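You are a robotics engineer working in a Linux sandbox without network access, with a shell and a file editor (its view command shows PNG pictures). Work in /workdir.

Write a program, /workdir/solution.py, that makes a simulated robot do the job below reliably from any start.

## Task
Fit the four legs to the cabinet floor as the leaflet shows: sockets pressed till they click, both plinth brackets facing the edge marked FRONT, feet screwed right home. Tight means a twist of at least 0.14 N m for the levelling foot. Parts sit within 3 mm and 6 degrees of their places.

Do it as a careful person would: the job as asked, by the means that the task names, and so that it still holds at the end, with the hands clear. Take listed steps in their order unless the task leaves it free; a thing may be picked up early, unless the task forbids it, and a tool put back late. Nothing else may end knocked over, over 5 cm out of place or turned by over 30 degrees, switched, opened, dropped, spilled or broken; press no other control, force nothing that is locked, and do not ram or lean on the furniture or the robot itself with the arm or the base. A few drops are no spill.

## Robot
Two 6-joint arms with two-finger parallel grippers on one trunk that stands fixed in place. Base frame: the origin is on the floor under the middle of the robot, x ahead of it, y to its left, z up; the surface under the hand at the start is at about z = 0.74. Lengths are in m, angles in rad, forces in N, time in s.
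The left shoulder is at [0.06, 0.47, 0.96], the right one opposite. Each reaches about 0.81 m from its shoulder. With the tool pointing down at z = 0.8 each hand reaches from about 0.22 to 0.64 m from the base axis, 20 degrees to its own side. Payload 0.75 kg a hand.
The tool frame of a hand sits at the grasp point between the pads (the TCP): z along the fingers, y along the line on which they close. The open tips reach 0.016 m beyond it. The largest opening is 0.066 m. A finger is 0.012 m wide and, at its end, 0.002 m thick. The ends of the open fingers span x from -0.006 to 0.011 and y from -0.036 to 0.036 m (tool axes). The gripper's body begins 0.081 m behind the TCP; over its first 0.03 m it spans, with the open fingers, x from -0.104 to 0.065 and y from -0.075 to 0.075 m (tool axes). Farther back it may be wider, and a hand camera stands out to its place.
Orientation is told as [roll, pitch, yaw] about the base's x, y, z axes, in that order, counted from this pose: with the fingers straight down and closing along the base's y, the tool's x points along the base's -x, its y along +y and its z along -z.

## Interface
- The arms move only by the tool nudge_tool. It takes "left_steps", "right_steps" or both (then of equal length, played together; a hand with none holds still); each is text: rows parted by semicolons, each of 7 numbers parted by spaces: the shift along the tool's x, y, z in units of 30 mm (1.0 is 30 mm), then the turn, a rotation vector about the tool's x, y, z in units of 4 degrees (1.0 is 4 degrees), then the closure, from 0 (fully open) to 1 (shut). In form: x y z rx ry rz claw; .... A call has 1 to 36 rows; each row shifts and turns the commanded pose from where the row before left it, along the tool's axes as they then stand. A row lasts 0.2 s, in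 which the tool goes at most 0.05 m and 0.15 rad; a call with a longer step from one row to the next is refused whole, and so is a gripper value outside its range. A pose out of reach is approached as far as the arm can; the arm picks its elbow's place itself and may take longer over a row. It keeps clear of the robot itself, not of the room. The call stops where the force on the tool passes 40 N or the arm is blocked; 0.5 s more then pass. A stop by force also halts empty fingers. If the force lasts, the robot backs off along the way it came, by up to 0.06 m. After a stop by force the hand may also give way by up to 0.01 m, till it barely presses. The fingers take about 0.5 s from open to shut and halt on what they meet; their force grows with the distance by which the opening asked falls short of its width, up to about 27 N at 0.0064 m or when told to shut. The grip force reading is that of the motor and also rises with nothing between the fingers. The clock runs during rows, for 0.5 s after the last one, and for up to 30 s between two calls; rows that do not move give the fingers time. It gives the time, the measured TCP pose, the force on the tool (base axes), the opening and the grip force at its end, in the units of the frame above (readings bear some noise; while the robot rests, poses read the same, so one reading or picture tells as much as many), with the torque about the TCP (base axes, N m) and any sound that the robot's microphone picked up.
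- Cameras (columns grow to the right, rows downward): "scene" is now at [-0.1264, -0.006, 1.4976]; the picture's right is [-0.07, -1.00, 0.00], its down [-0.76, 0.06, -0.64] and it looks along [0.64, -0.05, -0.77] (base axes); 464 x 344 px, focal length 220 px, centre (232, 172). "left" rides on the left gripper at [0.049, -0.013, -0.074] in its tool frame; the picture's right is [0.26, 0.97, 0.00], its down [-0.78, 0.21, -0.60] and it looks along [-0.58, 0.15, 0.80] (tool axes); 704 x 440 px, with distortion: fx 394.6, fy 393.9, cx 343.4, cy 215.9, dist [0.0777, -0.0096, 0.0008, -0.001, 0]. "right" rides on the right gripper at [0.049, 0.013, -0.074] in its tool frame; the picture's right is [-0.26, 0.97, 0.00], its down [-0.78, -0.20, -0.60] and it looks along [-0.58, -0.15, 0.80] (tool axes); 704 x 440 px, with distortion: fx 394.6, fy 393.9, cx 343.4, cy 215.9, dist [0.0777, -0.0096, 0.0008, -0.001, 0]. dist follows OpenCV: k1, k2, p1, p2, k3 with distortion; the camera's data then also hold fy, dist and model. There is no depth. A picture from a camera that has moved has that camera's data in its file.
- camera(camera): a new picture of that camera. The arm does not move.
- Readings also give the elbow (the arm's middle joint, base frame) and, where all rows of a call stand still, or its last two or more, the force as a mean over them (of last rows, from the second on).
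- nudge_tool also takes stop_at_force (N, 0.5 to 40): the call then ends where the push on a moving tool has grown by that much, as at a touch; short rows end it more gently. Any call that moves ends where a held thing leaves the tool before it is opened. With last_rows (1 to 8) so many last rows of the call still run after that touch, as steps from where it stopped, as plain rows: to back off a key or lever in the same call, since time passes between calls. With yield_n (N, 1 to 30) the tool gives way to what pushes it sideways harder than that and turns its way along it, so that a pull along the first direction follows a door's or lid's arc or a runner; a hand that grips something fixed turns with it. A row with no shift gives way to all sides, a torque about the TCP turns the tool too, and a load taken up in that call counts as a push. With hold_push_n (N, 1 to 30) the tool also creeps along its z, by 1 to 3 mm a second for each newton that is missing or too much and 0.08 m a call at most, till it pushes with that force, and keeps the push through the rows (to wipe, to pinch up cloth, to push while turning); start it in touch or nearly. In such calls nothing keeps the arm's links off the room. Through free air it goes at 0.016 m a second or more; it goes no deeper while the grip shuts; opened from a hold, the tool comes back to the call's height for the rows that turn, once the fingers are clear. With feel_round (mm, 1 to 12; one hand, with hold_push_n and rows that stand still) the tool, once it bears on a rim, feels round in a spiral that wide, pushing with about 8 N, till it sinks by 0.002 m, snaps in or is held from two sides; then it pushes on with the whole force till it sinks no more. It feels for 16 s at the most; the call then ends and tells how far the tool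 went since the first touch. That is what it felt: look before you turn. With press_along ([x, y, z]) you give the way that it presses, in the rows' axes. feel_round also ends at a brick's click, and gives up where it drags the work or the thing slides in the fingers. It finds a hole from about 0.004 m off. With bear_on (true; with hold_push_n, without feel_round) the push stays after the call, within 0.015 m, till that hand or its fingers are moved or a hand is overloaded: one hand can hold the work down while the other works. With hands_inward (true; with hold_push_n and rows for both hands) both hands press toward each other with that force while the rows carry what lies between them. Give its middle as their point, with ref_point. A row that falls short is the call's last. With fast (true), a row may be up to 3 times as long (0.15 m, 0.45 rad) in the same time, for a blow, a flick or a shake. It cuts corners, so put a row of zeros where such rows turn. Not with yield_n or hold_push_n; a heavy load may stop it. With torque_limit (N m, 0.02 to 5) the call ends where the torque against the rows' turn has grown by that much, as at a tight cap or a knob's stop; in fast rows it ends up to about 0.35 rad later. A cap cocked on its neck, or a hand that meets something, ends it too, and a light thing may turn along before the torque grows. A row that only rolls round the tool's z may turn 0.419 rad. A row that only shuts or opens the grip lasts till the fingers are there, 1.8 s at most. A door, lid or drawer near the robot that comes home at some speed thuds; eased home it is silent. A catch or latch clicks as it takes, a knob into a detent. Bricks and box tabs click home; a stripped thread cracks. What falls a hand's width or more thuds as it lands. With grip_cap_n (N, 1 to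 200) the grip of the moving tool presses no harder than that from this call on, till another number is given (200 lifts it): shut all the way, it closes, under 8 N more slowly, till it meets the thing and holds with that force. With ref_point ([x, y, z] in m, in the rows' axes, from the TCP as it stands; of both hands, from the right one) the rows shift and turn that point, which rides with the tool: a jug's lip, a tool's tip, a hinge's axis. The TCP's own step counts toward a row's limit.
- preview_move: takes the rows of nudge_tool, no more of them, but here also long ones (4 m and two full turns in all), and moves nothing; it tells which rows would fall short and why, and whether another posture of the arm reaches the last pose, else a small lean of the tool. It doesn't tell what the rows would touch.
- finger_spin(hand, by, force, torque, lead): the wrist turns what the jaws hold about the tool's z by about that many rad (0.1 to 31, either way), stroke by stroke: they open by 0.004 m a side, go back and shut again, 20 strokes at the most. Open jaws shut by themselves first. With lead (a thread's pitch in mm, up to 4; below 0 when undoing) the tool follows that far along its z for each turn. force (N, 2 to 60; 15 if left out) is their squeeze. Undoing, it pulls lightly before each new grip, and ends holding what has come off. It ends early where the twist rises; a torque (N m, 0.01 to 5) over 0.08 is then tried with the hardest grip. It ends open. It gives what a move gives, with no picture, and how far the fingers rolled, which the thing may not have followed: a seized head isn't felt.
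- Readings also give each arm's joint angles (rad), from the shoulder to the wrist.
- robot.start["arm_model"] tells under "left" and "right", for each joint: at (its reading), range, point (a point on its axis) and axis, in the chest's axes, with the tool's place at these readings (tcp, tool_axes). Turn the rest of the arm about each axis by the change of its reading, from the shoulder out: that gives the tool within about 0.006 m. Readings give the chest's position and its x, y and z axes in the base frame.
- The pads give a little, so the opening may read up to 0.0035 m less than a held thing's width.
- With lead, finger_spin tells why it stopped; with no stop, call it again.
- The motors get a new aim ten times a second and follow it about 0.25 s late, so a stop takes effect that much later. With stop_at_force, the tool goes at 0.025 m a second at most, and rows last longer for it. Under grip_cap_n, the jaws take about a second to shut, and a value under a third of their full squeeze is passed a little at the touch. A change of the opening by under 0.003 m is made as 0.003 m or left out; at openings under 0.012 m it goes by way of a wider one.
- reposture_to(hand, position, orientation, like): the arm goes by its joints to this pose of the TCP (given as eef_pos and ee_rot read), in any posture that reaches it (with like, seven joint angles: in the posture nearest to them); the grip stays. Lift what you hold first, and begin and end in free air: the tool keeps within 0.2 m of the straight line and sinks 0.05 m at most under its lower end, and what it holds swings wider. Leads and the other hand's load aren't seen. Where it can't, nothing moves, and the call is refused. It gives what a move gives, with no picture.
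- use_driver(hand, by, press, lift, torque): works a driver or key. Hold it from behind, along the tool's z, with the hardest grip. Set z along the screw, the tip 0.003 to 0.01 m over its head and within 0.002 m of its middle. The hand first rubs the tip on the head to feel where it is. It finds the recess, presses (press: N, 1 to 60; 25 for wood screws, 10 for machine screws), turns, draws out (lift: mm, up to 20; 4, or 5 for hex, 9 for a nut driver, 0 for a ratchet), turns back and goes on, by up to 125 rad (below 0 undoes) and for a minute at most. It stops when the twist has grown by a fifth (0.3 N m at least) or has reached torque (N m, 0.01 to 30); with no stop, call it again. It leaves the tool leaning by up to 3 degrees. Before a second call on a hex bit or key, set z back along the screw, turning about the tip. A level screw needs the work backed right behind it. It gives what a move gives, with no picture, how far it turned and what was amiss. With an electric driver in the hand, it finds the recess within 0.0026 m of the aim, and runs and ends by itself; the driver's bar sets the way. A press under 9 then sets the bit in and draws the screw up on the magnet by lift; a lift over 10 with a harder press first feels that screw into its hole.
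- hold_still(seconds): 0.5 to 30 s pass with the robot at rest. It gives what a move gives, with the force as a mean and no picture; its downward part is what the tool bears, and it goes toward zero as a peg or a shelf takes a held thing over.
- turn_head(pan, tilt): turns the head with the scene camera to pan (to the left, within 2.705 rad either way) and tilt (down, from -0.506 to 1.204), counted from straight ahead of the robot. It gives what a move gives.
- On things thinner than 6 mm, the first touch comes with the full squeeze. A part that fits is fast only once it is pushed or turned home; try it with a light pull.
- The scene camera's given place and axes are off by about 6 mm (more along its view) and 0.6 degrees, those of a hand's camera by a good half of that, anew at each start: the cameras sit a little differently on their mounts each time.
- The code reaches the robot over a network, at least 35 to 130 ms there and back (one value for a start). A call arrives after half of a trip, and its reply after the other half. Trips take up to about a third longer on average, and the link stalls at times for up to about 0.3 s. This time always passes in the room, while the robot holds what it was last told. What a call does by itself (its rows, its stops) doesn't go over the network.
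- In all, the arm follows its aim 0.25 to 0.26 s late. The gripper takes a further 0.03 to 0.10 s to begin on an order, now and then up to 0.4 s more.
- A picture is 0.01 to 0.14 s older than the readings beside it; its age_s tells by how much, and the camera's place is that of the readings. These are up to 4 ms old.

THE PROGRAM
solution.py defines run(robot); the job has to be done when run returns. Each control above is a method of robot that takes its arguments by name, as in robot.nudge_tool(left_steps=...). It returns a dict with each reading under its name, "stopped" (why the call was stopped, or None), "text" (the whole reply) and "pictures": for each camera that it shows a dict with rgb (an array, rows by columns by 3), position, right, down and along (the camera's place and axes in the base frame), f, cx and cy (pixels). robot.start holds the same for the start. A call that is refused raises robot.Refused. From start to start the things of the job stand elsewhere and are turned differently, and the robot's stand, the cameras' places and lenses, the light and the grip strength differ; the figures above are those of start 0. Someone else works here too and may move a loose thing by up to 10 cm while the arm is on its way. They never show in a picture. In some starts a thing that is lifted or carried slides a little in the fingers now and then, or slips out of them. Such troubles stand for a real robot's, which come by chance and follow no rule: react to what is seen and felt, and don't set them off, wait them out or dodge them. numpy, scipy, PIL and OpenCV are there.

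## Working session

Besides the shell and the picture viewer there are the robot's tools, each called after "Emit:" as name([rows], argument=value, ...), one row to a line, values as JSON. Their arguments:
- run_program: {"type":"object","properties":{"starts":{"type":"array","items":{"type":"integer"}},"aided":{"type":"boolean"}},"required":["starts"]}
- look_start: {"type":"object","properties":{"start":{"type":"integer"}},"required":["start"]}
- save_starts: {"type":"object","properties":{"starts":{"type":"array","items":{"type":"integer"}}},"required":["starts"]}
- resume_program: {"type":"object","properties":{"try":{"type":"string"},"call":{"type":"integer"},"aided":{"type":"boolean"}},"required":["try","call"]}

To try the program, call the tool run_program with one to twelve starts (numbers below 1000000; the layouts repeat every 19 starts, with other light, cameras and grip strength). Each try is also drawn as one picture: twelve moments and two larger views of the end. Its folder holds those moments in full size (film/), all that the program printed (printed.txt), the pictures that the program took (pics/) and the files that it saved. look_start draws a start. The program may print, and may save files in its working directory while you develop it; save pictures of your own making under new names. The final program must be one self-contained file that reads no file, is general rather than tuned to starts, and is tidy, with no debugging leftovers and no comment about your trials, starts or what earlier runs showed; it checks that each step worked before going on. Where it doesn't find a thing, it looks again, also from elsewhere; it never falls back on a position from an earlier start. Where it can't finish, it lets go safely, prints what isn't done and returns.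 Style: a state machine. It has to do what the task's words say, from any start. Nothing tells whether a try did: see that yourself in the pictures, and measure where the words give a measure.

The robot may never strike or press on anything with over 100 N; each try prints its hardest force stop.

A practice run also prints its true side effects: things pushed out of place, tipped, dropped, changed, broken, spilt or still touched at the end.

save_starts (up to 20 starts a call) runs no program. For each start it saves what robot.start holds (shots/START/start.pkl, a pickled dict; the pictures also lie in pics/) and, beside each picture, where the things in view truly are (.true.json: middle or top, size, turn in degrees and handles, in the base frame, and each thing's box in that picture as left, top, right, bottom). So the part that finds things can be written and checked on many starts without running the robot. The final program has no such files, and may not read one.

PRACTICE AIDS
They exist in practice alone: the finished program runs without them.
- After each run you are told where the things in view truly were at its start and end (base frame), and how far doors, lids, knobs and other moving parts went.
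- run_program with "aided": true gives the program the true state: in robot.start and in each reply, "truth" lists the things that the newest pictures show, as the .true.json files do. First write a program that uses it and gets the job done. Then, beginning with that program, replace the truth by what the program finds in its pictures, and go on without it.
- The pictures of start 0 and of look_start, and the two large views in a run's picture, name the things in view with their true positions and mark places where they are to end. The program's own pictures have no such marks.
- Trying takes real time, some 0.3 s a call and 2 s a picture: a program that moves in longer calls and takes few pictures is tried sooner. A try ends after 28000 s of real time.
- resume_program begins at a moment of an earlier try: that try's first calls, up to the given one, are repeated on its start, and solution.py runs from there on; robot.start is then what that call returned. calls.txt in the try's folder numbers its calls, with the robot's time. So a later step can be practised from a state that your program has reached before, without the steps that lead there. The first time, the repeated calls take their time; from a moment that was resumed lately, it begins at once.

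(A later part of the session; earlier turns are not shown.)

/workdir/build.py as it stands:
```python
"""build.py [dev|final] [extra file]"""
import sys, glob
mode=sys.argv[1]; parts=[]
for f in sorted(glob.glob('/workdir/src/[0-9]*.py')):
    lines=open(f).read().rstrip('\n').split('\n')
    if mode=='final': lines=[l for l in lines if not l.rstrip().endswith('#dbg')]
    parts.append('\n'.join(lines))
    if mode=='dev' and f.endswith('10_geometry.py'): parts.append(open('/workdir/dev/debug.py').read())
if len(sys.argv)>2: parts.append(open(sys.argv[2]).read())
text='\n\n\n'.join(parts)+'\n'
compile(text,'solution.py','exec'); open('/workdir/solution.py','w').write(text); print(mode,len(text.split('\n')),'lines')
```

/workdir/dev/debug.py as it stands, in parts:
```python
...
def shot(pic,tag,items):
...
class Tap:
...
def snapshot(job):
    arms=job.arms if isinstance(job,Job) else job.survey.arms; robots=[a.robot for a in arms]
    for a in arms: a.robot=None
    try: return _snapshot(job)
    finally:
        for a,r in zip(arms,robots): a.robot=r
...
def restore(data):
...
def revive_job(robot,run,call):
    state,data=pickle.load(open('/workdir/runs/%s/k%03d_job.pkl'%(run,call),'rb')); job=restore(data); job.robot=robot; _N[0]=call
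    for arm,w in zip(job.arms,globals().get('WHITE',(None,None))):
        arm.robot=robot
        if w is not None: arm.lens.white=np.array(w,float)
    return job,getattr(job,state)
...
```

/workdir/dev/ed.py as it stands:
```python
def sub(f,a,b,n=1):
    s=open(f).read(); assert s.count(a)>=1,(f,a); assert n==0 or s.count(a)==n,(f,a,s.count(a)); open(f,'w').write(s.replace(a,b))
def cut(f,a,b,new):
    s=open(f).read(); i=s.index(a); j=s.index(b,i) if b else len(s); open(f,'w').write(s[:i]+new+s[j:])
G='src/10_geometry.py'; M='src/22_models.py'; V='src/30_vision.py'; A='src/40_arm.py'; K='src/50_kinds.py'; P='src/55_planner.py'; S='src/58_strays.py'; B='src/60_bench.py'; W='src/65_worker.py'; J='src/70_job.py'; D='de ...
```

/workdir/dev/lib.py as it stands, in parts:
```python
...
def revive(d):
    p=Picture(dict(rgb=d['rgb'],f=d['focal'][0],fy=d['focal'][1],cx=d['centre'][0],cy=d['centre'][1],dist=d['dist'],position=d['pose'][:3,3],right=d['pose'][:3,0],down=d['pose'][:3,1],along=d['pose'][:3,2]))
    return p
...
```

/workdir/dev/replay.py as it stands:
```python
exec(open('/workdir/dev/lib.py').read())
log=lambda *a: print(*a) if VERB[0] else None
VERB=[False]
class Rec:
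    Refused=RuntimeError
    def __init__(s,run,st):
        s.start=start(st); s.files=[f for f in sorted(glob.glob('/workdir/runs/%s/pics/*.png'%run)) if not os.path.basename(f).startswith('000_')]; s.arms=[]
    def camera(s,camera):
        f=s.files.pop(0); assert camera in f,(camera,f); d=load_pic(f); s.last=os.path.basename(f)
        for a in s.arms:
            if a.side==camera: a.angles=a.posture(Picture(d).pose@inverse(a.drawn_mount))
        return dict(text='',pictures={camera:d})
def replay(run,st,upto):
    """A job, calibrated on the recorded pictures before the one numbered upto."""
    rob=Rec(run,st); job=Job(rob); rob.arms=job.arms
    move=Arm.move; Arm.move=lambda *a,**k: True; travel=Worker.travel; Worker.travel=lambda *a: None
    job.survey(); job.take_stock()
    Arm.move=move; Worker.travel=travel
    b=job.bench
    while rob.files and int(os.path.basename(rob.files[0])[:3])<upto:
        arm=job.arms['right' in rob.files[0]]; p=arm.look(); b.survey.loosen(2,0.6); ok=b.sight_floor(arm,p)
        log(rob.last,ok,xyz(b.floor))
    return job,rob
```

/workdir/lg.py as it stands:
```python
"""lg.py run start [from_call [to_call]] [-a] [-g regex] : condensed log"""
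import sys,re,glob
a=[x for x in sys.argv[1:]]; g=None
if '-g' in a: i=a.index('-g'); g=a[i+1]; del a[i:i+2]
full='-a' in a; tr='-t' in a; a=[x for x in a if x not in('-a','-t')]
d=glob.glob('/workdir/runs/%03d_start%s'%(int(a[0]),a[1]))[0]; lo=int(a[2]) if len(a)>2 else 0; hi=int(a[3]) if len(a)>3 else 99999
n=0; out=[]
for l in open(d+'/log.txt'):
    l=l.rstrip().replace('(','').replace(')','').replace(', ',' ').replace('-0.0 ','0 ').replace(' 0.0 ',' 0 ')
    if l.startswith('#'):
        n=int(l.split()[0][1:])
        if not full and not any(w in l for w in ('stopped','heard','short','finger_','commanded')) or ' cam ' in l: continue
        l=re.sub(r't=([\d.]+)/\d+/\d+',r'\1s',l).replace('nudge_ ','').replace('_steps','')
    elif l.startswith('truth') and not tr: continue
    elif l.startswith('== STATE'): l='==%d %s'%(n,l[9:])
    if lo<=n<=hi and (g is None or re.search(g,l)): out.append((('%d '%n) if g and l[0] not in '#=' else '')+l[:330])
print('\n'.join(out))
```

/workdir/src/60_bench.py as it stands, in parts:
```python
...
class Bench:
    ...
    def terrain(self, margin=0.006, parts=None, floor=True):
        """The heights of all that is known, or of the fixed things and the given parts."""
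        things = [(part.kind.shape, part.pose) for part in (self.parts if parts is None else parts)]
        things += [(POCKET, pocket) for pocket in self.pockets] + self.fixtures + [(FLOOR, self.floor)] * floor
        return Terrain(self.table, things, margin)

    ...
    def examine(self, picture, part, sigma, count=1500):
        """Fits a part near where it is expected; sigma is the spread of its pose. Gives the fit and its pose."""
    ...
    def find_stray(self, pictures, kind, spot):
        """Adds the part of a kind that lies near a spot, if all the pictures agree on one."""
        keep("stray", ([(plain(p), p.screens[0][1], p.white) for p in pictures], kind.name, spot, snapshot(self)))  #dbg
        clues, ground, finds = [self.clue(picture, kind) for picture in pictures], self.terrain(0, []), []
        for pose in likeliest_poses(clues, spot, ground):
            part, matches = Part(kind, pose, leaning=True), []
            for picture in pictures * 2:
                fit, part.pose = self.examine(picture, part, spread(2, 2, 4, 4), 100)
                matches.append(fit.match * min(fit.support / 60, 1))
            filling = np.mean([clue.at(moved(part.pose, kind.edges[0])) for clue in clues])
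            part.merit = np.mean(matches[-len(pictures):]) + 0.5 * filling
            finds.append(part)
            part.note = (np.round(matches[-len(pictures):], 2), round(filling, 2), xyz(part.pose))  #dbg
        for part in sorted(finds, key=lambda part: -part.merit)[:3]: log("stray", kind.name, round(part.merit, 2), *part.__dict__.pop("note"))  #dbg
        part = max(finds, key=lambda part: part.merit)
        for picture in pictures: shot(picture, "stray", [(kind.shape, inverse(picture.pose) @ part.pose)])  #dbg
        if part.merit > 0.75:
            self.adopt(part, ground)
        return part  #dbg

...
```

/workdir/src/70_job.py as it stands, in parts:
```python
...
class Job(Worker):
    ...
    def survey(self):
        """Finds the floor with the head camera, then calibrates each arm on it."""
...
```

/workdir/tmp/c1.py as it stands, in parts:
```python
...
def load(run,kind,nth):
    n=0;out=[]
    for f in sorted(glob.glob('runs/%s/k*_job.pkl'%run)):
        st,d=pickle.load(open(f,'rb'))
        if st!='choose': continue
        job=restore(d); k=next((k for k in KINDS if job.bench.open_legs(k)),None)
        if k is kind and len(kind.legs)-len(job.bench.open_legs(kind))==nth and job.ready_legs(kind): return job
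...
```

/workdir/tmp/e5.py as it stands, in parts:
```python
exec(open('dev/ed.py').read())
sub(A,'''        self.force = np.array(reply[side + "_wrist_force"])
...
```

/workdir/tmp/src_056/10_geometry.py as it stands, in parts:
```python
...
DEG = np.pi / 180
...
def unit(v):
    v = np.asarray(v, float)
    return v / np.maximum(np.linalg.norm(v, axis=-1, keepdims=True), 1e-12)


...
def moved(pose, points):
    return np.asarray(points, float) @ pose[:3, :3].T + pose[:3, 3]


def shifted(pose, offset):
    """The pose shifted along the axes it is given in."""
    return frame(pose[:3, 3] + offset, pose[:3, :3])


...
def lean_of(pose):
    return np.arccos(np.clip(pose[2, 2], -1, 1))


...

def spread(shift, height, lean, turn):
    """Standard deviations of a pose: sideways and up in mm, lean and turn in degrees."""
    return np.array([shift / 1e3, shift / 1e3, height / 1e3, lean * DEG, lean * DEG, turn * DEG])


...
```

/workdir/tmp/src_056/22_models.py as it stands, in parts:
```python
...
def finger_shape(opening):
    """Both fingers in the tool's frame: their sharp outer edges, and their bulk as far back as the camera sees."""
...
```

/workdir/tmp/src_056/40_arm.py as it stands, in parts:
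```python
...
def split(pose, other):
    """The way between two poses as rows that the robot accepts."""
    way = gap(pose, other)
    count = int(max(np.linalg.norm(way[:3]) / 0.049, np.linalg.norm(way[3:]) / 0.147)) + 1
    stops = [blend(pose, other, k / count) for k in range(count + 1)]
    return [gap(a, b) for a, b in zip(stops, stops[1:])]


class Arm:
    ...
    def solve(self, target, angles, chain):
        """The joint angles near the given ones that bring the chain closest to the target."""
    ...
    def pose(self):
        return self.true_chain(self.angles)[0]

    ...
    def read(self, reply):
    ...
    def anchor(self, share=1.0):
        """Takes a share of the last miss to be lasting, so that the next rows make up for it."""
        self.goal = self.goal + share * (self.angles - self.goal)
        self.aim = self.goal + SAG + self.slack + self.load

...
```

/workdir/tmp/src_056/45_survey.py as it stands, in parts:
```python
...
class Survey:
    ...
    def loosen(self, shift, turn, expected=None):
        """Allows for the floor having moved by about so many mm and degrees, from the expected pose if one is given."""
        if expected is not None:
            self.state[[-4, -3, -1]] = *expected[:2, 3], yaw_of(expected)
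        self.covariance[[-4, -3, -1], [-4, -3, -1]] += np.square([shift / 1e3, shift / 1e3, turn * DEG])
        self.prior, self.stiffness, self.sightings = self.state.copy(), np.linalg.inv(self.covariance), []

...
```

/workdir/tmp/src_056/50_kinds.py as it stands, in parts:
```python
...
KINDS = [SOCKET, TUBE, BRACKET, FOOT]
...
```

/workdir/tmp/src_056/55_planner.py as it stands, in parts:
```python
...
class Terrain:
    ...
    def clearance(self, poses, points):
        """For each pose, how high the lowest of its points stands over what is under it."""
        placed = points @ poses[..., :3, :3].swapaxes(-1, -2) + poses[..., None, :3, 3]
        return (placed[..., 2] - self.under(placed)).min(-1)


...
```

```bash
cd /workdir && python3 - <<'EOF'
exec(open('dev/ed.py').read())
sub(B,'''        for picture in pictures: shot(picture, "stray"''','''        part.first = part.pose  #dbg
        fits = [self.examine(picture, part, spread(2, 2, 1, 1), 100) for picture in pictures]
        lines = [(picture.pose[:3, 3], moved(seen, kind.centre), fit.match ** 4 * fit.support)
                 for picture, (fit, seen) in zip(pictures, fits)]
        part.pose = shifted(part.pose, crossing(lines, part.middle) - part.middle)
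        for picture in pictures: shot(picture, "stray"''')
sub(G,'''def spread(shift''','''def crossing(lines, near):
    """Where sight lines cross, each given as eye, point and weight; in doubt, close to a given point."""
    normal, pull = np.eye(3), np.array(near)
    for eye, point, weight in lines:
        across = weight * (np.eye(3) - np.outer(unit(point - eye), unit(point - eye)))
        normal, pull = normal + across, pull + across @ point
    return np.linalg.solve(normal, pull)


def spread(shift''')
EOF
cat > tmp/b.py <<'EOF'
exec(open('/workdir/dev/lib.py').read())
cv2.setNumThreads(1)
fs=sorted(glob.glob('/workdir/runs/0[45]*_start*/k*_stray.pkl'))[int(sys.argv[1])::2]
for f in fs:
    try:
        pics,name,spot,data=pickle.load(open(f,'rb')); b=restore(data); kind=next(k for k in KINDS if k.name==name); P=[]
        for d,m,w in pics:
            p=revive(d); p.white=w; p.screens=[(finger_shape(0.066),m,0.0007)]; P.append(p)
        ground=b.terrain(0,[]); b.adopt=lambda *a:None
        part=b.find_stray(P,kind,spot)
        if part.merit>0.75: print(f[14:-10],name,round(part.merit,2),'lean %d'%(lean_of(part.pose)/DEG),'low old %.1f new %.1f'%tuple(1e3*ground.clearance(q,kind.corners) for q in (part.first,part.pose)),np.round((part.pose-part.first)[:3,3]*1e3,1),flush=True)
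    except Exception as e: print(f,repr(e)[:80],flush=True)
EOF
(OMP_NUM_THREADS=1 python3 tmp/b.py 0 > tmp/o0.txt & OMP_NUM_THREADS=1 python3 tmp/b.py 1 > tmp/o1.txt; wait); sort -k2,2 tmp/o0.txt tmp/o1.txt | cut -c1-110
```

```text
040_start41/k534 bracket 1.18 lean 0 low old -2.1 new 0.5 [-2.  -1.6  2.6]
041_start43/k512 bracket 1.3 lean 0 low old -0.7 new 0.9 [-1.3 -1.   1.6]
041_start5/k573 bracket 1.34 lean 0 low old -0.7 new 0.5 [-1.3 -0.6  1.2]
041_start5/k592 bracket 1.32 lean 0 low old -1.3 new -0.0 [-1.2 -0.7  1.3]
042_start106/k090 bracket 1.13 lean 0 low old -2.3 new -0.2 [-2.8 -1.2  2. ]
042_start107/k436 bracket 1.25 lean 0 low old -3.3 new -0.9 [-1.9 -0.8  2.4]
044_start113/k444 bracket 1.21 lean 1 low old -4.3 new -0.6 [-2.3 -2.   3.6]
055_start125/k078 bracket 1.07 lean 1 low old -2.7 new -0.2 [-2.6 -1.3  2.5]
055_start126/k458 bracket 1.33 lean 0 low old -1.0 new -0.1 [-0.8 -0.3  0.9]
055_start134/k439 bracket 1.16 lean 0 low old -2.1 new -0.2 [-1.  -1.   1.9]
040_start41/k672 foot 1.0 lean 178 low old -24.1 new -27.4 [ 2.   2.  -3.3]
040_start41/k709 foot 0.97 lean 170 low old 8.4 new -0.0 [ 4.7  5.  -8.4]
041_start43/k681 foot 1.04 lean 0 low old 4.4 new 0.7 [ 2.1  2.6 -3.7]
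041_start43/k704 foot 1.12 lean 59 low old 2.3 new 0.6 [ 1.2  0.9 -1.7]
041_start43/k736 foot 1.23 lean 60 low old 4.1 new 0.8 [ 1.9  2.  -3.3]
041_start5/k681 foot 1.13 lean 178 low old 4.1 new -1.5 [ 3.2  2.7 -5.6]
041_start5/k718 foot 1.16 lean 179 low old 5.0 new -1.2 [ 3.4  3.5 -6.3]
041_start5/k774 foot 1.16 lean 59 low old 4.5 new -0.6 [ 2.7  3.2 -5.1]
044_start113/k485 foot 1.1 lean 179 low old 10.3 new 4.5 [ 2.7  2.6 -5.7]
044_start113/k504 foot 1.08 lean 179 low old 11.0 new 4.8 [ 3.1  2.9 -6.2]
044_start113/k538 foot 1.09 lean 179 low old 11.0 new 4.9 [ 2.9  2.8 -6.1]
044_start113/k555 foot 1.09 lean 179 low old 10.8 new 4.6 [ 2.8  2.6 -6.1]
044_start113/k572 foot 1.1 lean 179 low old 11.2 new 4.8 [ 3.2  3.  -6.4]
044_start113/k589 foot 1.09 lean 179 low old 10.6 new 4.6 [ 3.   2.6 -6. ]
044_start113/k621 foot 1.09 lean 179 low old 10.8 new 5.0 [ 2.8  2.6 -5.9]
044_start113/k656 foot 1.1 lean 179 low old 10.3 new 4.6 [ 2.8  2.3 -5.7]
044_start113/k672 foot 1.09 lean 179 low old 10.9 new 4.8 [ 3.2  2.8 -6.1]
044_start113/k689 foot 1.1 lean 179 low old 10.5 new 4.8 [ 2.6  2.4 -5.7]
044_start113/k701 foot 1.08 lean 179 low old 11.1 new 5.1 [ 2.9  2.7 -6. ]
044_start113/k713 foot 1.09 lean 179 low old 10.9 new 5.0 [ 2.9  2.4 -5.9]
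044_start113/k725 foot 1.09 lean 179 low old 10.8 new 4.9 [ 2.7  2.6 -5.9]
044_start113/k756 foot 1.24 lean 0 low old 6.1 new 1.3 [ 3.2  2.1 -4.8]
040_start39/k091 socket 1.17 lean 0 low old -3.4 new -0.9 [-1.1 -1.5  2.5]
040_start39/k115 socket 1.27 lean 0 low old -2.6 new -0.3 [-2.1 -0.8  2.3]
040_start40/k066 socket 1.26 lean 0 low old -3.4 new -1.1 [-1.7 -1.2  2.3]
040_start40/k136 socket 1.35 lean 0 low old -6.7 new -2.9 [-2.  -2.5  3.8]
040_start41/k061 socket 1.02 lean 177 low old -5.2 new -18.5 [-1.1 -1.2  2. ]
040_start41/k071 socket 1.18 lean 177 low old -4.6 new -2.8 [-0.9 -1.1  1.8]
040_start41/k157 socket 1.31 lean 0 low old -5.2 new -1.3 [-3.2 -2.4  3.9]
040_start43/k064 socket 1.32 lean 0 low old -4.2 new -0.7 [-2.6 -1.9  3.6]
040_start43/k130 socket 1.3 lean 0 low old -4.4 new -0.1 [-2.4 -2.5  4.4]
041_start14/k061 socket 1.3 lean 0 low old -6.1 new -0.9 [-3.8 -3.   5.1]
041_start14/k085 socket 1.3 lean 0 low old -6.2 new -1.1 [-3.7 -3.   5. ]
041_start14/k151 socket 1.34 lean 0 low old -4.5 new -0.2 [-2.5 -2.4  4.4]
041_start39/k091 socket 1.24 lean 34 low old -3.9 new 0.8 [-4.8 -3.2  4.8]
041_start39/k114 socket 1.26 lean 0 low old -4.2 new -0.4 [-2.  -2.3  3.8]
041_start41/k064 socket 1.21 lean 0 low old -5.4 new -1.0 [-2.9 -2.8  4.4]
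041_start41/k127 socket 1.29 lean 0 low old -2.5 new -0.7 [-0.7 -1.   1.8]
041_start43/k064 socket 1.33 lean 0 low old -3.6 new 0.1 [-2.5 -1.8  3.6]
041_start43/k129 socket 1.23 lean 0 low old -4.0 new 0.1 [-2.2 -2.5  4.1]
041_start43/k149 socket 1.27 lean 0 low old -4.5 new -0.1 [-2.4 -2.4  4.4]
041_start5/k116 socket 1.26 lean 10 low old -1.7 new 0.6 [-1.8 -1.4  2.3]
041_start5/k153 socket 1.3 lean 0 low old -4.5 new -2.2 [-0.8 -1.4  2.3]
042_start103/k077 socket 1.38 lean 0 low old -2.8 new 0.0 [-2.  -1.4  2.9]
042_start106/k100 socket 1.23 lean 0 low old -3.6 new -0.4 [-2.9 -2.2  3.2]
042_start110/k153 socket 1.28 lean 1 low old -3.9 new -0.8 [-1.7 -1.7  3.1]
042_start111/k108 socket 1.32 lean 0 low old -4.7 new -1.5 [-1.7 -1.9  3.2]
055_start126/k052 socket 1.27 lean 1 low old -4.2 new -0.6 [-2.  -1.9  3.6]
055_start129/k150 socket 1.26 lean 0 low old -5.2 new -1.2 [-2.5 -2.4  4. ]
055_start130/k076 socket 1.21 lean 0 low old -3.7 new -0.4 [-1.9 -1.7  3.3]
055_start130/k161 socket 1.16 lean 0 low old -3.9 new -0.4 [-2.1 -1.9  3.5]
055_start134/k158 socket 1.17 lean 0 low old -3.7 new -0.5 [-1.8 -1.7  3.2]
055_start135/k154 socket 1.24 lean 0 low old -3.8 new 0.2 [-2.5 -2.3  3.9]
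040_start39/k259 tube 1.08 lean 86 low old -7.5 new -2.2 [-3.9 -3.1  5.4]
040_start39/k336 tube 1.21 lean 94 low old -3.9 new -1.5 [-1.3 -1.7  2.4]
040_start40/k312 tube 1.2 lean 85 low old -11.6 new -6.6 [-1.7 -3.1  5. ]
040_start40/k353 tube 1.19 lean 59 low old 0.7 new 4.6 [-2.3 -1.8  3.8]
040_start41/k296 tube 1.14 lean 0 low old -3.7 new -0.6 [-1.8 -2.7  3.1]
040_start41/k338 tube 1.21 lean 0 low old -4.2 new 0.2 [-2.4 -3.1  4.5]
040_start43/k278 tube 1.02 lean 102 low old -26.4 new -19.8 [-1.2 -0.7  3.9]
040_start43/k324 tube 1.2 lean 94 low old -7.2 new -14.0 [-3.9 -4.   6.7]
041_start14/k304 tube 1.18 lean 94 low old -5.6 new -0.3 [-3.  -2.5  5.3]
041_start14/k380 tube 1.28 lean 95 low old -5.8 new 0.2 [-4.1 -2.8  6. ]
041_start39/k265 tube 1.07 lean 94 low old -3.8 new -1.7 [-0.7 -1.   2.1]
041_start39/k336 tube 0.89 lean 94 low old -7.0 new -1.3 [-4.2 -4.2  5.7]
041_start39/k376 tube 1.33 lean 1 low old -4.3 new 0.0 [-3.4 -2.7  4.3]
041_start43/k316 tube 1.05 lean 70 low old -13.5 new -7.8 [-2.6 -3.7  5.7]
041_start43/k356 tube 1.09 lean 64 low old -5.6 new -1.3 [-2.  -2.1  4.3]
041_start5/k319 tube 1.12 lean 100 low old -25.9 new -25.0 [-0.7 -0.9  2.8]
041_start5/k386 tube 1.18 lean 1 low old -27.1 new -22.8 [-2.  -3.   4.3]
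041_start5/k450 tube 1.13 lean 101 low old -26.6 new -23.9 [-0.8 -0.7  2.9]
041_start5/k486 tube 1.24 lean 96 low old -6.1 new -2.2 [-1.6 -2.1  3.9]
041_start5/k527 tube 1.39 lean 1 low old -3.0 new -0.1 [-2.5 -1.2  2.9]
055_start124/k087 tube 1.08 lean 1 low old 0.5 new 5.8 [-2.6 -3.   5.3]
055_start130/k374 tube 1.37 lean 1 low old -4.7 new 0.5 [-3.9 -2.3  5.2]
055_start134/k377 tube 1.39 lean 1 low old -4.5 new -0.2 [-2.8 -1.8  4.4]
```

```bash
cd /workdir && python3 - <<'EOF'
import glob,os
for r,n in (('056_start138','131'),('056_start145','473')):
    cams=[int(l.split()[0]) for l in open(f'runs/{r}/calls.txt') if l.strip().endswith('camera')]
    fs=[os.path.basename(f)[:3] for f in sorted(glob.glob(f'runs/{r}/pics/*.png')) if not os.path.basename(f).startswith('000')]
    print(r,len(cams),len(fs),cams[fs.index(n)])
EOF
cat > tmp/r138.py <<'EOF'
def run(robot):
    robot=Tap(robot); job,state=revive_job(robot,'056_start138',115)
    for a in job.arms:
        a.read(robot.start); a.goal=a.angles; a.anchor()
    job.bench.survey.loosen(5,2); job.trouble=[np.array([0.33,0.14,0.8])]
    job.first=job.search; job.run()
EOF
python3 build.py dev tmp/r138.py
```

```text
056_start138 112 112 109
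056_start145 81 81 425
dev 2417 lines
```

Emit:
resume_program(try="056_start138", call=107, aided=true)

```text
start 138: the program crashed; ended at 177 s after 0 calls; force stops 0; side effects: none; picture: runs/058_start138/film.png
truly, at the start (base frame, m): cabinet floor middle [0.545, -0.039, 0.749], turned -87.0 degrees; leg tube middle [0.405, -0.304, 0.788], turned -92.0 degrees; leg tube middle [0.48, -0.307, 0.788], turned -92.0 degrees; leg tube middle [0.555, -0.31, 0.788], turned -92.0 degrees; leg tube middle [0.63, -0.313, 0.788], turned -92.0 degrees; plinth bracket middle [0.612, 0.207, 0.748], turned -49.0 degrees; plinth bracket middle [0.666, 0.305, 0.748], turned -119.0 degrees; leg socket middle [0.36, 0.201, 0.76], turned -86.0 degrees; levelling foot middle [0.401, -0.388, 0.767], turned -92.0 degrees; leg socket middle [0.348, 0.324, 0.76], turned -99.0 degrees; levelling foot middle [0.476, -0.391, 0.767], turned -92.0 degrees; leg socket middle [0.523, 0.213, 0.76], turned -89.0 degrees; levelling foot middle [0.551, -0.394, 0.767], turned -92.0 degrees; leg socket middle [0.484, 0.336, 0.76], turned -85.0 degrees; levelling foot middle [0.626, -0.397, 0.767], turned -92.0 degrees; leg rack middle [0.516, -0.35, 0.754], turned -92.0 degrees
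truly, at the end (base frame, m): 
Traceback (most recent call last):
  File "solution.py", line 2411, in run
    robot=Tap(robot); job,state=revive_job(robot,'056_start138',115)
                                ~~~~~~~~~~^^^^^^^^^^^^^^^^^^^^^^^^^^
  File "solution.py", line 231, in revive_job
    state,data=pickle.load(open('/workdir/runs/%s/k%03d_job.pkl'%(run,call),'rb')); job=restore(data); job.robot=robot; _N[0]=call
               ~~~~~~~~~~~^^^^^^^^^^^^^^^^^^^^^^^^^^^^^^^^^^^^^^^^^^^^^^^^^^^^^^^^
```

```bash
cd /workdir && cat > tmp/c.py <<'EOF'
exec(open('/workdir/dev/replay.py').read())
for r,c in (('056_start138',115),('056_start145',423)):
    job,st=revive_job(None,r,c); job.robot=None
    pickle.dump(('choose',snapshot(job)),open('/workdir/runs/%s/k%03d_job.pkl'%(r,c),'wb'))
EOF
python3 tmp/c.py; python3 build.py dev tmp/r138.py
```

```text
dev 2417 lines
```

Emit:
resume_program(try="056_start138", call=107, aided=true)

```text
start 138: the program ran to its end; ended at 485 s after 165 calls; force stops 0; side effects: cl socket0 on the floor; picture: runs/059_start138/film.png
truly, at the start (base frame, m): cabinet floor middle [0.545, -0.039, 0.749], turned -87.0 degrees; leg tube middle [0.405, -0.304, 0.788], turned -92.0 degrees; leg tube middle [0.48, -0.307, 0.788], turned -92.0 degrees; leg tube middle [0.555, -0.31, 0.788], turned -92.0 degrees; leg tube middle [0.63, -0.313, 0.788], turned -92.0 degrees; plinth bracket middle [0.612, 0.207, 0.748], turned -49.0 degrees; plinth bracket middle [0.666, 0.305, 0.748], turned -119.0 degrees; leg socket middle [0.36, 0.201, 0.76], turned -86.0 degrees; levelling foot middle [0.401, -0.388, 0.767], turned -92.0 degrees; leg socket middle [0.348, 0.324, 0.76], turned -99.0 degrees; levelling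 foot middle [0.476, -0.391, 0.767], turned -92.0 degrees; leg socket middle [0.523, 0.213, 0.76], turned -89.0 degrees; levelling foot middle [0.551, -0.394, 0.767], turned -92.0 degrees; leg socket middle [0.484, 0.336, 0.76], turned -85.0 degrees; levelling foot middle [0.626, -0.397, 0.767], turned -92.0 degrees; leg rack middle [0.516, -0.35, 0.754], turned -92.0 degrees
truly, at the end (base frame, m): cabinet floor middle [0.545, -0.039, 0.749], turned -87.0 degrees; leg tube middle [0.405, -0.304, 0.788], turned -92.0 degrees; leg tube middle [0.48, -0.307, 0.788], turned -92.0 degrees; leg tube middle [0.555, -0.31, 0.788], turned -92.0 degrees; leg tube middle [0.63, -0.313, 0.788], turned -92.0 degrees; plinth bracket middle [0.612, 0.207, 0.748], turned -49.0 degrees; plinth bracket middle [0.666, 0.305, 0.748], turned -119.0 degrees; levelling foot middle [0.401, -0.388, 0.767], turned -92.0 degrees; leg socket middle [0.348, 0.324, 0.76], turned -99.0 degrees; levelling foot middle [0.476, -0.391, 0.767], turned -92.0 degrees; leg socket middle [0.452, 0.091, 0.768], turned -87.0 degrees; levelling foot middle [0.551, -0.394, 0.767], turned -92.0 degrees; leg socket middle [0.484, 0.336, 0.76], turned -85.0 degrees; levelling foot middle [0.626, -0.397, 0.767], turned -92.0 degrees; leg rack middle [0.516, -0.35, 0.754], turned -92.0 degrees
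Setback: a socket slipped out
Stopping: not found: socket
Not done: socket of the front right leg, socket of the back left leg, socket of the back right leg, tube of the front left leg, tube of the front right leg, tube of the back left leg, tube of the back right leg, bracket of the front left leg, bracket of the front right leg, foot of the front left leg, foot of the front right leg, foot of the back left leg, foot of the back right leg
```

```bash
cd /workdir && python3 lg.py 59 138 115 160 -a | cut -c1-200 | head -70; ls runs/059_start138 | grep jpg | head -20
```

```text
#116 180.8s left=17 [0.2102 0.1406 0.9292] [0.7 0.3 -1.4] 0.0658
#118 184.7s left=15 [0.2408 0.2128 0.9348] [0.7 -2.8 0.9] 0.0658
#120 188.5s left=15 [0.1989 0.1278 0.9218] [-0.7 1.9 -0.2] 0.0658
#122 191.8s left=13 [0.2393 0.0378 0.9306] [-1.8 4.1 -0.5] 0.0658
stray socket 1.29 [0.94 0.84 0.94] 0.77 [0.3206 0.1263 0.7686 11.2 178.9]
stray socket 1.17 [0.69 0.75 0.94] 0.76 [0.3204 0.1261 0.769 8.0 178.8]
stray socket 0.82 [0.45 0.48 0.44] 0.73 [0.3231 0.1258 0.756 -36.6 24.6]
==123 choose None None None
chosen socket left 31.0 [0.3193 0.125 0.771 0 180.0] tilt 163 tool 17
==123 pick socket left None
#124 203.8s left=24 [0.3023 0.1294 0.821] [0.6 -0.7 0.9] 0.0658
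confirm socket 0.87 81 [2.0 0 0 0 0 -0.1]
#126 205.2s left=3 [0.3104 0.1264 0.7869] [-1.3 1.2 1.2] 0.0658
#127 206.2s left=2 [0.3176 0.1186 0.7832] [-1.5 1.1 0.2] 0.0658
line_up 0 [0.4 0.1 0.4] 0.62
#128 207.2s left=2 [0.318 0.1165 0.7799] [-0.4 1.9 0.8] 0.0658
line_up 1 [ 1.2 -1.9  2.2] 0.29
#129 208.2s left=2 [0.3185 0.1154 0.7803] [-0.2 0 0.5] 0.0658
line_up 2 [ 1.9 -3.   2.5] 0.58
#130 209.3s left=2 [0.3163 0.119 0.7779] [0.6 0.1 0.6] 0.0658
line_up 3 [-0.6  0.6  0.1] 0.2
close_on [0.8 0.1 -0.4 -0.1 0.1 -0.2] 0.056 0.066
#131 211.0s left=2 grip_cap_n=200 [0.3174 0.1198 0.7781] [0.6 -1.0 4.6] 0.0548
#132 212.2s left=3 [0.3185 0.1192 0.7926] [0.7 -2.2 -2.2] 0.0548
held socket 0.87 74 [-0.1 -0.2 2.5 0 0 0.2] 0.0548
==133 carry socket left None
place 29.0 None [-0.065 0.035 0.0338 -90.0 125.6] tool 37
#134 216.0s left=28 [0.3329 0.1114 0.8413] [0.1 -0.3 -0.1] 0 heard: thud stopped in row 6 left hand: the held thing left the tool; the commanded pose is now the measured one
==134 recover socket left None
SETBACK a socket slipped out
#135 217.4s left=2 grip_cap_n=200 [0.3319 0.1113 0.8408] [-0.3 0 0.2] 0.0658
==135 search socket left None
#136 220.1s left=10 [0.2175 0.1151 0.9396] [-0.1 0.1 -2.2] 0.0658
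#138 221.4s left=2 [0.2039 0.1198 0.9339] [0.2 -3.0 -0.8] 0.0658
#140 224.9s left=13 [0.2408 0.0383 0.9222] [-1.2 4.6 0.8] 0.0658
#142 226.2s left=2 [0.2306 0.0389 0.9357] [1.6 -3.4 0.1] 0.0658
#144 231.7s left=23 [0.2482 0.196 0.9329] [1.2 -1.9 0.4] 0.0658
#146 233.0s left=2 [0.231 0.2058 0.9314] [2.6 -2.1 -0.3] 0.0658
#148 236.9s left=15 [0.2234 0.1442 0.9222] [-0.5 2.9 -1.0] 0.0658
#150 239.7s left=9 [0.2207 -0.0002 0.9294] [-1.7 4.3 -0.5] 0.0658
#152 242.8s left=11 [0.3651 0.1387 0.9377] [2.1 -2.7 0.1] 0.0658
#154 245.9s left=11 [0.231 0.2824 0.9327] [2.6 -1.8 0.4] 0.0658
#156 249.4s left=13 [0.3502 0.012 0.9156] [-3.6 5.8 -1.0] 0.0658
#158 253.0s left=13 [0.3611 0.2799 0.9346] [2.2 -2.2 0.1] 0.0658
#160 255.7s left=9 [0.2862 0.3699 0.9826] [1.3 -1.8 -0.1] 0.0658
v123_stray.jpg
v123_stray1.jpg
v123_stray2.jpg
v125_socket.jpg
v133_held.jpg
v246_floor.jpg
```

```bash
cd /workdir && ls && wc -l src/*.py && cat build.py && ls runs 2>/dev/null | tail -5; ls -d */ | head -30
```

```text
build.py
dev
lg.py
mont.py
pics
rs.sh
runs
shots
solution.py
src
start0
tmp
    12 src/00_head.py
   143 src/10_geometry.py
    86 src/20_shapes.py
   128 src/22_models.py
   284 src/30_vision.py
   264 src/40_arm.py
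    65 src/45_survey.py
   160 src/50_kinds.py
   147 src/55_planner.py
    67 src/58_strays.py
   281 src/60_bench.py
   295 src/65_worker.py
   353 src/70_job.py
  2285 total
"""build.py [dev|final] [extra file]"""
import sys, glob
mode=sys.argv[1]; parts=[]
for f in sorted(glob.glob('/workdir/src/[0-9]*.py')):
    lines=open(f).read().rstrip('\n').split('\n')
    if mode=='final': lines=[l for l in lines if not l.rstrip().endswith('#dbg')]
    parts.append('\n'.join(lines))
    if mode=='dev' and f.endswith('10_geometry.py'): parts.append(open('/workdir/dev/debug.py').read())
if len(sys.argv)>2: parts.append(open(sys.argv[2]).read())
text='\n\n\n'.join(parts)+'\n'
compile(text,'solution.py','exec'); open('/workdir/solution.py','w').write(text); print(mode,len(text.split('\n')),'lines')
056_start145
056_start146
056_start147
058_start138
059_start138
dev/
pics/
runs/
shots/
src/
start0/
tmp/
```

```bash
cd /workdir && python3 build.py final && cat src/00_head.py src/10_geometry.py src/20_shapes.py src/22_models.py
```

```text
final 2266 lines
"""Fits the four legs to the cabinet floor: sockets, tubes, plinth brackets, then feet.

The hand cameras measure everything against edge models of the parts. The floor itself
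serves to calibrate the arms, and is drawn nearer for the legs that are out of reach.
"""

import copy

import cv2
import numpy as np
from scipy.spatial import ConvexHull
from scipy.spatial.transform import Rotation
# ----------------------------------------------------------------------------
# Rigid-body helpers
# ----------------------------------------------------------------------------

DEG = np.pi / 180
UP = np.array([0.0, 0.0, 1.0])
TOOL_DOWN = np.diag([-1.0, 1.0, -1.0])


def unit(v):
    v = np.asarray(v, float)
    return v / np.maximum(np.linalg.norm(v, axis=-1, keepdims=True), 1e-12)


def wrap(angle, period=2 * np.pi):
    return (angle + period / 2) % period - period / 2


def ring_points(radius, angles):
    return np.c_[radius * np.cos(angles), radius * np.sin(angles)]


def exp_rot(vector):
    return cv2.Rodrigues(np.array(vector, float))[0]


def log_rot(matrix):
    return Rotation.from_matrix(matrix).as_rotvec()


def nearest_rotation(matrix):
    u, _, vt = np.linalg.svd(matrix)
    return u @ vt


def frame(position=(0, 0, 0), rotation=None):
    pose = np.eye(4)
    pose[:3, 3] = position
    if rotation is not None:
        pose[:3, :3] = rotation
    return pose


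def frames(positions, rotations):
    poses = np.tile(np.eye(4), (*positions.shape[:-1], 1, 1))
    poses[..., :3, 3], poses[..., :3, :3] = positions, rotations
    return poses


def upright(x=0.0, y=0.0, z=0.0, yaw=0.0):
    return frame((x, y, z), exp_rot((0, 0, yaw)))


def tool_at(position, yaw=0.0, tilt=0.0):
    """A tool that points down, or forward by its tilt, and faces the way of its yaw."""
    return frame(position, exp_rot((0, 0, yaw)) @ exp_rot((0, -tilt, 0)) @ TOOL_DOWN)


def inverse(pose):
    return frame(-pose[:3, :3].T @ pose[:3, 3], pose[:3, :3].T)


def moved(pose, points):
    return np.asarray(points, float) @ pose[:3, :3].T + pose[:3, 3]


def shifted(pose, offset):
    """The pose shifted along the axes it is given in."""
    return frame(pose[:3, 3] + offset, pose[:3, :3])


def raised(pose, height):
    return shifted(pose, height * UP)


def apart(pose, other):
    return np.linalg.norm(pose[:3, 3] - other[:3, 3])


def nudged(pose, twist):
    """The pose shifted and turned along its own axes."""
    return pose @ frame(twist[:3], exp_rot(twist[3:]))


def twisted(pose, twists):
    """The poses that many twists lead to."""
    turns = Rotation.from_rotvec(twists[..., 3:].reshape(-1, 3)).as_matrix()
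    return pose @ frames(twists[..., :3], turns.reshape(*twists.shape[:-1], 3, 3))


def gap(pose, other):
    """The twist that takes pose to other, in the axes of pose."""
    step = inverse(pose) @ other
    return np.r_[step[:3, 3], log_rot(step[:3, :3])]


def transport(pose):
    """The matrix that turns a twist in the axes of a pose into one in the axes it is given in."""
    turn = pose[:3, :3]
    return np.block([[turn, np.cross(pose[:3, 3], turn.T).T], [np.zeros((3, 3)), turn]])


def blend(pose, other, share):
    return nudged(pose, share * gap(pose, other))


def yaw_of(pose):
    return np.arctan2(pose[1, 0] - pose[0, 1], pose[0, 0] + pose[1, 1])


def lean_of(pose):
    return np.arccos(np.clip(pose[2, 2], -1, 1))


def levelled(pose, z=None):
    return upright(pose[0, 3], pose[1, 3], pose[2, 3] if z is None else z, yaw_of(pose))


def slid(pose, seen):
    """The pose slid and turned over the table to where it was seen, at its own height and lean."""
    turn = exp_rot((0, 0, yaw_of(seen[:3, :3] @ pose[:3, :3].T)))
    return frame((*seen[:2, 3], pose[2, 3]), turn @ pose[:3, :3])


def crossing(lines, near):
    """Where sight lines cross, each given as eye, point and weight; in doubt, close to a given point."""
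    normal, pull = np.eye(3), np.array(near)
    for eye, point, weight in lines:
        across = weight * (np.eye(3) - np.outer(unit(point - eye), unit(point - eye)))
        normal, pull = normal + across, pull + across @ point
    return np.linalg.solve(normal, pull)


def spread(shift, height, lean, turn):
    """Standard deviations of a pose: sideways and up in mm, lean and turn in degrees."""
    return np.array([shift / 1e3, shift / 1e3, height / 1e3, lean * DEG, lean * DEG, turn * DEG])


def doubt_of(sigma, pivot=(0, 0, 0)):
    """The covariance of a twist whose parts are independent about a pivot."""
    carry = transport(frame(pivot))
    return carry @ np.diag(np.square(sigma)) @ carry.T

# ----------------------------------------------------------------------------
# Edge models of the parts
# ----------------------------------------------------------------------------

class Shape:
    """Sampled edges of a thing, and the convex solids that can hide them.

    An edge's side is +1 where the thing's own colour lies to the left of it, seen
    from above; otherwise the side is worked out from the silhouette."""

    def __init__(self, colour):
        self.colour = colour
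        self.points, self.tangents, self.sides = [], [], []
        self.solids, self.corners, self.barrels = [], [], []

    def edge(self, points, tangents, side=0):
        self.points.append(points)
        self.tangents.append(np.broadcast_to(unit(tangents), points.shape))
        self.sides.append(np.full(len(points), side))

    def line(self, a, b, count, side=0):
        a, b = np.array(a, float), np.array(b, float)
        self.edge(a + np.outer((np.arange(count) + 0.5) / count, b - a), b - a, side)

    def arc(self, radius, z, count, centre=(0, 0), span=(0, 2 * np.pi), side=0):
        a = span[0] + (span[1] - span[0]) * (np.arange(count) + 0.5) / count
        self.edge(np.c_[centre[0] + radius * np.cos(a), centre[1] + radius * np.sin(a), np.full(count, z)],
                  np.c_[-np.sin(a), np.cos(a), np.zeros(count)], side)

    def rectangle(self, xs, ys, z, counts, side=0):
        corners = [(xs[0], ys[0], z), (xs[1], ys[0], z), (xs[1], ys[1], z), (xs[0], ys[1], z)]
        for i in range(4):
            self.line(corners[i], corners[(i + 1) % 4], counts[i % 2], side)

    def hull(self, corners):
        planes = np.unique(ConvexHull(corners).equations.round(7), axis=0)
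        self.solids.append(planes)
        self.corners.append(np.array(corners))

    def prism(self, polygon, zs):
        self.hull([(x, y, z) for x, y in polygon for z in zs])

    def box(self, xs, ys, zs, counts, solid=True):
        if solid:
            self.prism([(x, y) for x in xs for y in ys], zs)
        for z in zs:
            self.rectangle(xs, ys, z, counts)
        for x in xs:
            for y in ys:
                self.line((x, y, zs[0]), (x, y, zs[1]), counts[2])

    def cylinder(self, radius, zs, counts, centre=(0, 0), rims=(0, 1), solid=True):
        if solid:
            self.prism(ring_points(radius, np.arange(32) * np.pi / 16) + centre, zs)
        for i in rims:
            self.arc(radius, zs[i], counts[0], centre)
        self.barrels.append((np.array(centre, float), radius, zs, counts[1]))

    def samples(self, eye):
        """All edge samples, with the outlines of the cylinders as seen from the eye."""
        extra = Shape(self.colour)
        for centre, radius, zs, count in self.barrels:
            offset = eye[:2] - centre
            half = np.arccos(min(radius / np.linalg.norm(offset), 1.0))
            for a in np.arctan2(offset[1], offset[0]) + np.array([half, -half]):
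                x, y = centre + radius * np.array([np.cos(a), np.sin(a)])
                extra.line((x, y, zs[0]), (x, y, zs[1]), count)
        return (np.vstack(self.points + extra.points), np.vstack(self.tangents + extra.tangents),
                np.concatenate(self.sides + extra.sides))

    def entries(self, eye, points, length=1.0, margin=0.0):
        """At what share of their way the lines from the eye to the points enter the shape; endless if they miss it."""
        shares, rays = np.full(len(points), np.inf), points - eye
        for planes in self.solids:
            depth = planes[:, :3] @ eye + planes[:, 3] - margin
            rate = rays @ planes[:, :3].T
            rate[np.abs(rate) < 1e-12] = 1e-12
            cross = -depth / rate
            enter = np.where(rate < 0, cross, 0.0).max(1, initial=0.0)
            leave = np.where(rate > 0, cross, length).min(1, initial=length)
            shares = np.where(enter < leave, np.minimum(shares, enter), shares)
        return shares

    def blocks(self, eye, points, length=1.0, margin=0.0):
        """Whether the sight lines from the eye to the points pass through the shape."""
        return self.entries(eye, points, length, margin) < np.inf
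# Every part's frame has its origin on the leg's axis, in the face that it rests on when fitted.
# The floor's frame lies in the middle of its top, with x pointing away from the FRONT edge.
FLOOR_HALF = (0.140, 0.182)
FLOOR_THICK = 0.018
LABEL_X, LABEL_HALF = (-0.134, -0.0895), 0.0597
LEG_X, LEG_Y = 0.085, 0.135
PEG_X, PEG_Y, PEG_LENGTH = 0.026, 0.016, 0.011
SOCKET_TOP = 0.030
TENON_LENGTH, FLANGE_TOP, TUBE_TOP = 0.024, 0.010, 0.0616
STEM_LENGTH, DISC_TOP = 0.0277, 0.014
BRACKET_TOP = 0.015
RACK_TOP = 0.028
CORNERS = [(1, 1), (1, -1), (-1, 1), (-1, -1)]


def floor_shape():
    shape = Shape("white")
    shape.rectangle((-FLOOR_HALF[0], FLOOR_HALF[0]), (-FLOOR_HALF[1], FLOOR_HALF[1]), 0, (70, 90), 1)
    shape.rectangle(LABEL_X, (-LABEL_HALF, LABEL_HALF), 0, (12, 30), -1)
    for a, b in CORNERS:
        for c, d in CORNERS:
            shape.arc(0.0047, 0, 12, (a * LEG_X + c * PEG_X, b * LEG_Y + d * PEG_Y), side=-1)
    shape.corners.append(np.array([(a * FLOOR_HALF[0], b * FLOOR_HALF[1], 0) for a, b in CORNERS]))
    return shape


def leaflet_shape():
    """The card that leans back on the table; its frame lies in the middle of its lower edge."""
    shape = Shape("white")
    half, rise = np.array([0, 0.212, 0]), 0.304 * np.array([np.sin(33 * DEG), 0, np.cos(33 * DEG)])
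    outline = [half, -half, rise - half, rise + half]
    for i in range(4):
        shape.line(outline[i], outline[(i + 1) % 4], 25, 1)
    for k in range(12):
        shape.hull([w * half + step / 12 * rise + (x, 0, 0)
                    for w in (1, -1) for step in (k, k + 1) for x in (0, 0.002)])
    return shape


def pocket_shape():
    """The piece of the rack round one of its pockets."""
    shape = Shape("wood")
    shape.prism([(0.04 * a, 0.04 * b) for a, b in CORNERS], (0, RACK_TOP))
    return shape


def socket_shape():
    shape = Shape("black")
    boss, mouth, pocket, plate, chamfer = 0.0201, 0.014, 0.01243, 0.005, 0.0015
    shape.box((-0.038, 0.038), (-0.028, 0.028), (0.0003, plate - 0.0003), (24, 18, 0))
    shape.box((-boss, boss), (-boss, boss), (plate, SOCKET_TOP), (16, 16, 8), solid=False)
    wall = [(boss, plate), (boss, SOCKET_TOP), (mouth, SOCKET_TOP), (pocket, SOCKET_TOP - chamfer), (pocket, plate)]
    for quarter in range(4):
        shape.hull(moved(upright(yaw=quarter * np.pi / 2), [(x, w * x, z) for x, z in wall for w in (1, -1)]))
    shape.prism([(a * boss, b * boss) for a, b in CORNERS], (plate, SOCKET_TOP - 2 * chamfer))
    shape.corners += [np.array([(a * PEG_X, b * PEG_Y, -PEG_LENGTH)]) for a, b in CORNERS]
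    shape.rectangle((-mouth, mouth), (-mouth, mouth), SOCKET_TOP, (10, 10))
    shape.rectangle((-pocket, pocket), (-pocket, pocket), SOCKET_TOP - chamfer, (10, 10), 1)
    return shape


def tube_shape():
    shape = Shape("black")
    shape.box((-0.012, 0.012), (-0.012, 0.012), (0.001 - TENON_LENGTH, 0), (8, 8, 8))
    shape.cylinder(0.020, (0, FLANGE_TOP - 0.0005), (48, 3))
    shape.cylinder(0.016, (FLANGE_TOP, TUBE_TOP - 0.0007), (48, 24), solid=False)
    shape.prism(ring_points(0.016, np.arange(32) * np.pi / 16), (FLANGE_TOP, TUBE_TOP - 0.0018))
    for eighth in range(8):
        angles = (eighth + np.linspace(0, 1, 5)) * np.pi / 4
        shape.hull([(x, y, TUBE_TOP - drop) for radius, drop in ((0.016, 0.0025), (0.016, 0.0007), (0.0153, 0))
                    for x, y in ring_points(radius, angles)])
    shape.arc(0.013, TUBE_TOP, 36)
    shape.arc(0.0114, TUBE_TOP - 0.00155, 48, side=1)
    return shape


def tenon_shape():
    """A tube's square end alone, and the flange that hides most of it."""
    shape = Shape("black")
    shape.box((-0.012, 0.012), (-0.012, 0.012), (0.001 - TENON_LENGTH, -0.001), (24, 24, 24))
    shape.prism(ring_points(0.0205, np.arange(32) * np.pi / 16), (-0.001, FLANGE_TOP))
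    return shape


def foot_shape():
    shape = Shape("grey")
    shape.cylinder(0.026, (0.0015, DISC_TOP - 0.0015), (60, 4))
    shape.cylinder(0.0245, (0, DISC_TOP), (60, 0))
    shape.cylinder(0.0097, (0.001 - STEM_LENGTH, 0), (16, 10), rims=(0,))
    return shape


def bracket_shape():
    shape = Shape("orange")
    inner, outer, neck, gap_angle = 0.0165, 0.021, 0.0076, 46 * DEG
    back, face, half = -0.028, -0.0324, 0.0238
    neck_angle, heights = np.arcsin(neck / outer), (0, BRACKET_TOP)
    for z in heights:
        shape.arc(inner, z, 36, span=(gap_angle, 2 * np.pi - gap_angle))
        shape.arc(outer, z, 18, span=(gap_angle, np.pi - neck_angle))
        shape.arc(outer, z, 18, span=(np.pi + neck_angle, 2 * np.pi - gap_angle))
        for y in (neck, -neck):
            shape.line((-outer, y, z), (back, y, z), 3)
    cuts = np.linspace(gap_angle, 2 * np.pi - gap_angle, 13)
    for a, b in zip(cuts, cuts[1:]):
        shape.prism(np.vstack([ring_points(outer, np.linspace(a, b, 4)), ring_points(inner + 0.0003, [a, b])]), heights)
    for radius in (inner, outer):
        for x, y in ring_points(radius, [gap_angle, -gap_angle]):
            shape.line((x, y, 0), (x, y, BRACKET_TOP), 5)
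    shape.prism([(x, y) for x in (back, -inner - 0.001) for y in (-neck, neck)], heights)
    shape.box((face, back), (-half, half), heights, (1, 18, 5))
    return shape


def finger_shape(opening):
    """Both fingers in the tool's frame: their sharp outer edges, and their bulk as far back as the camera sees."""
    shape = Shape("black")
    for w in (1, -1):
        tip = np.array([(x, w * (opening / 2 + y), 0.016) for x in (-0.0014, 0.0083) for y in (0, 0.0021)])
        root = np.array([(x, w * (opening / 2 + y), -0.035) for x in (-0.0196, 0.0187) for y in (0.005, 0.0239)])
        shape.hull(np.vstack([tip, tip + 1.6 * (root - tip)]))
        shape.line(tip[0], tip[2], 8)
        shape.line(tip[0], root[0], 30)
        shape.line(tip[3], root[3], 30)
    return shape


FLOOR, LEAFLET, POCKET, TENON = floor_shape(), leaflet_shape(), pocket_shape(), tenon_shape()
```

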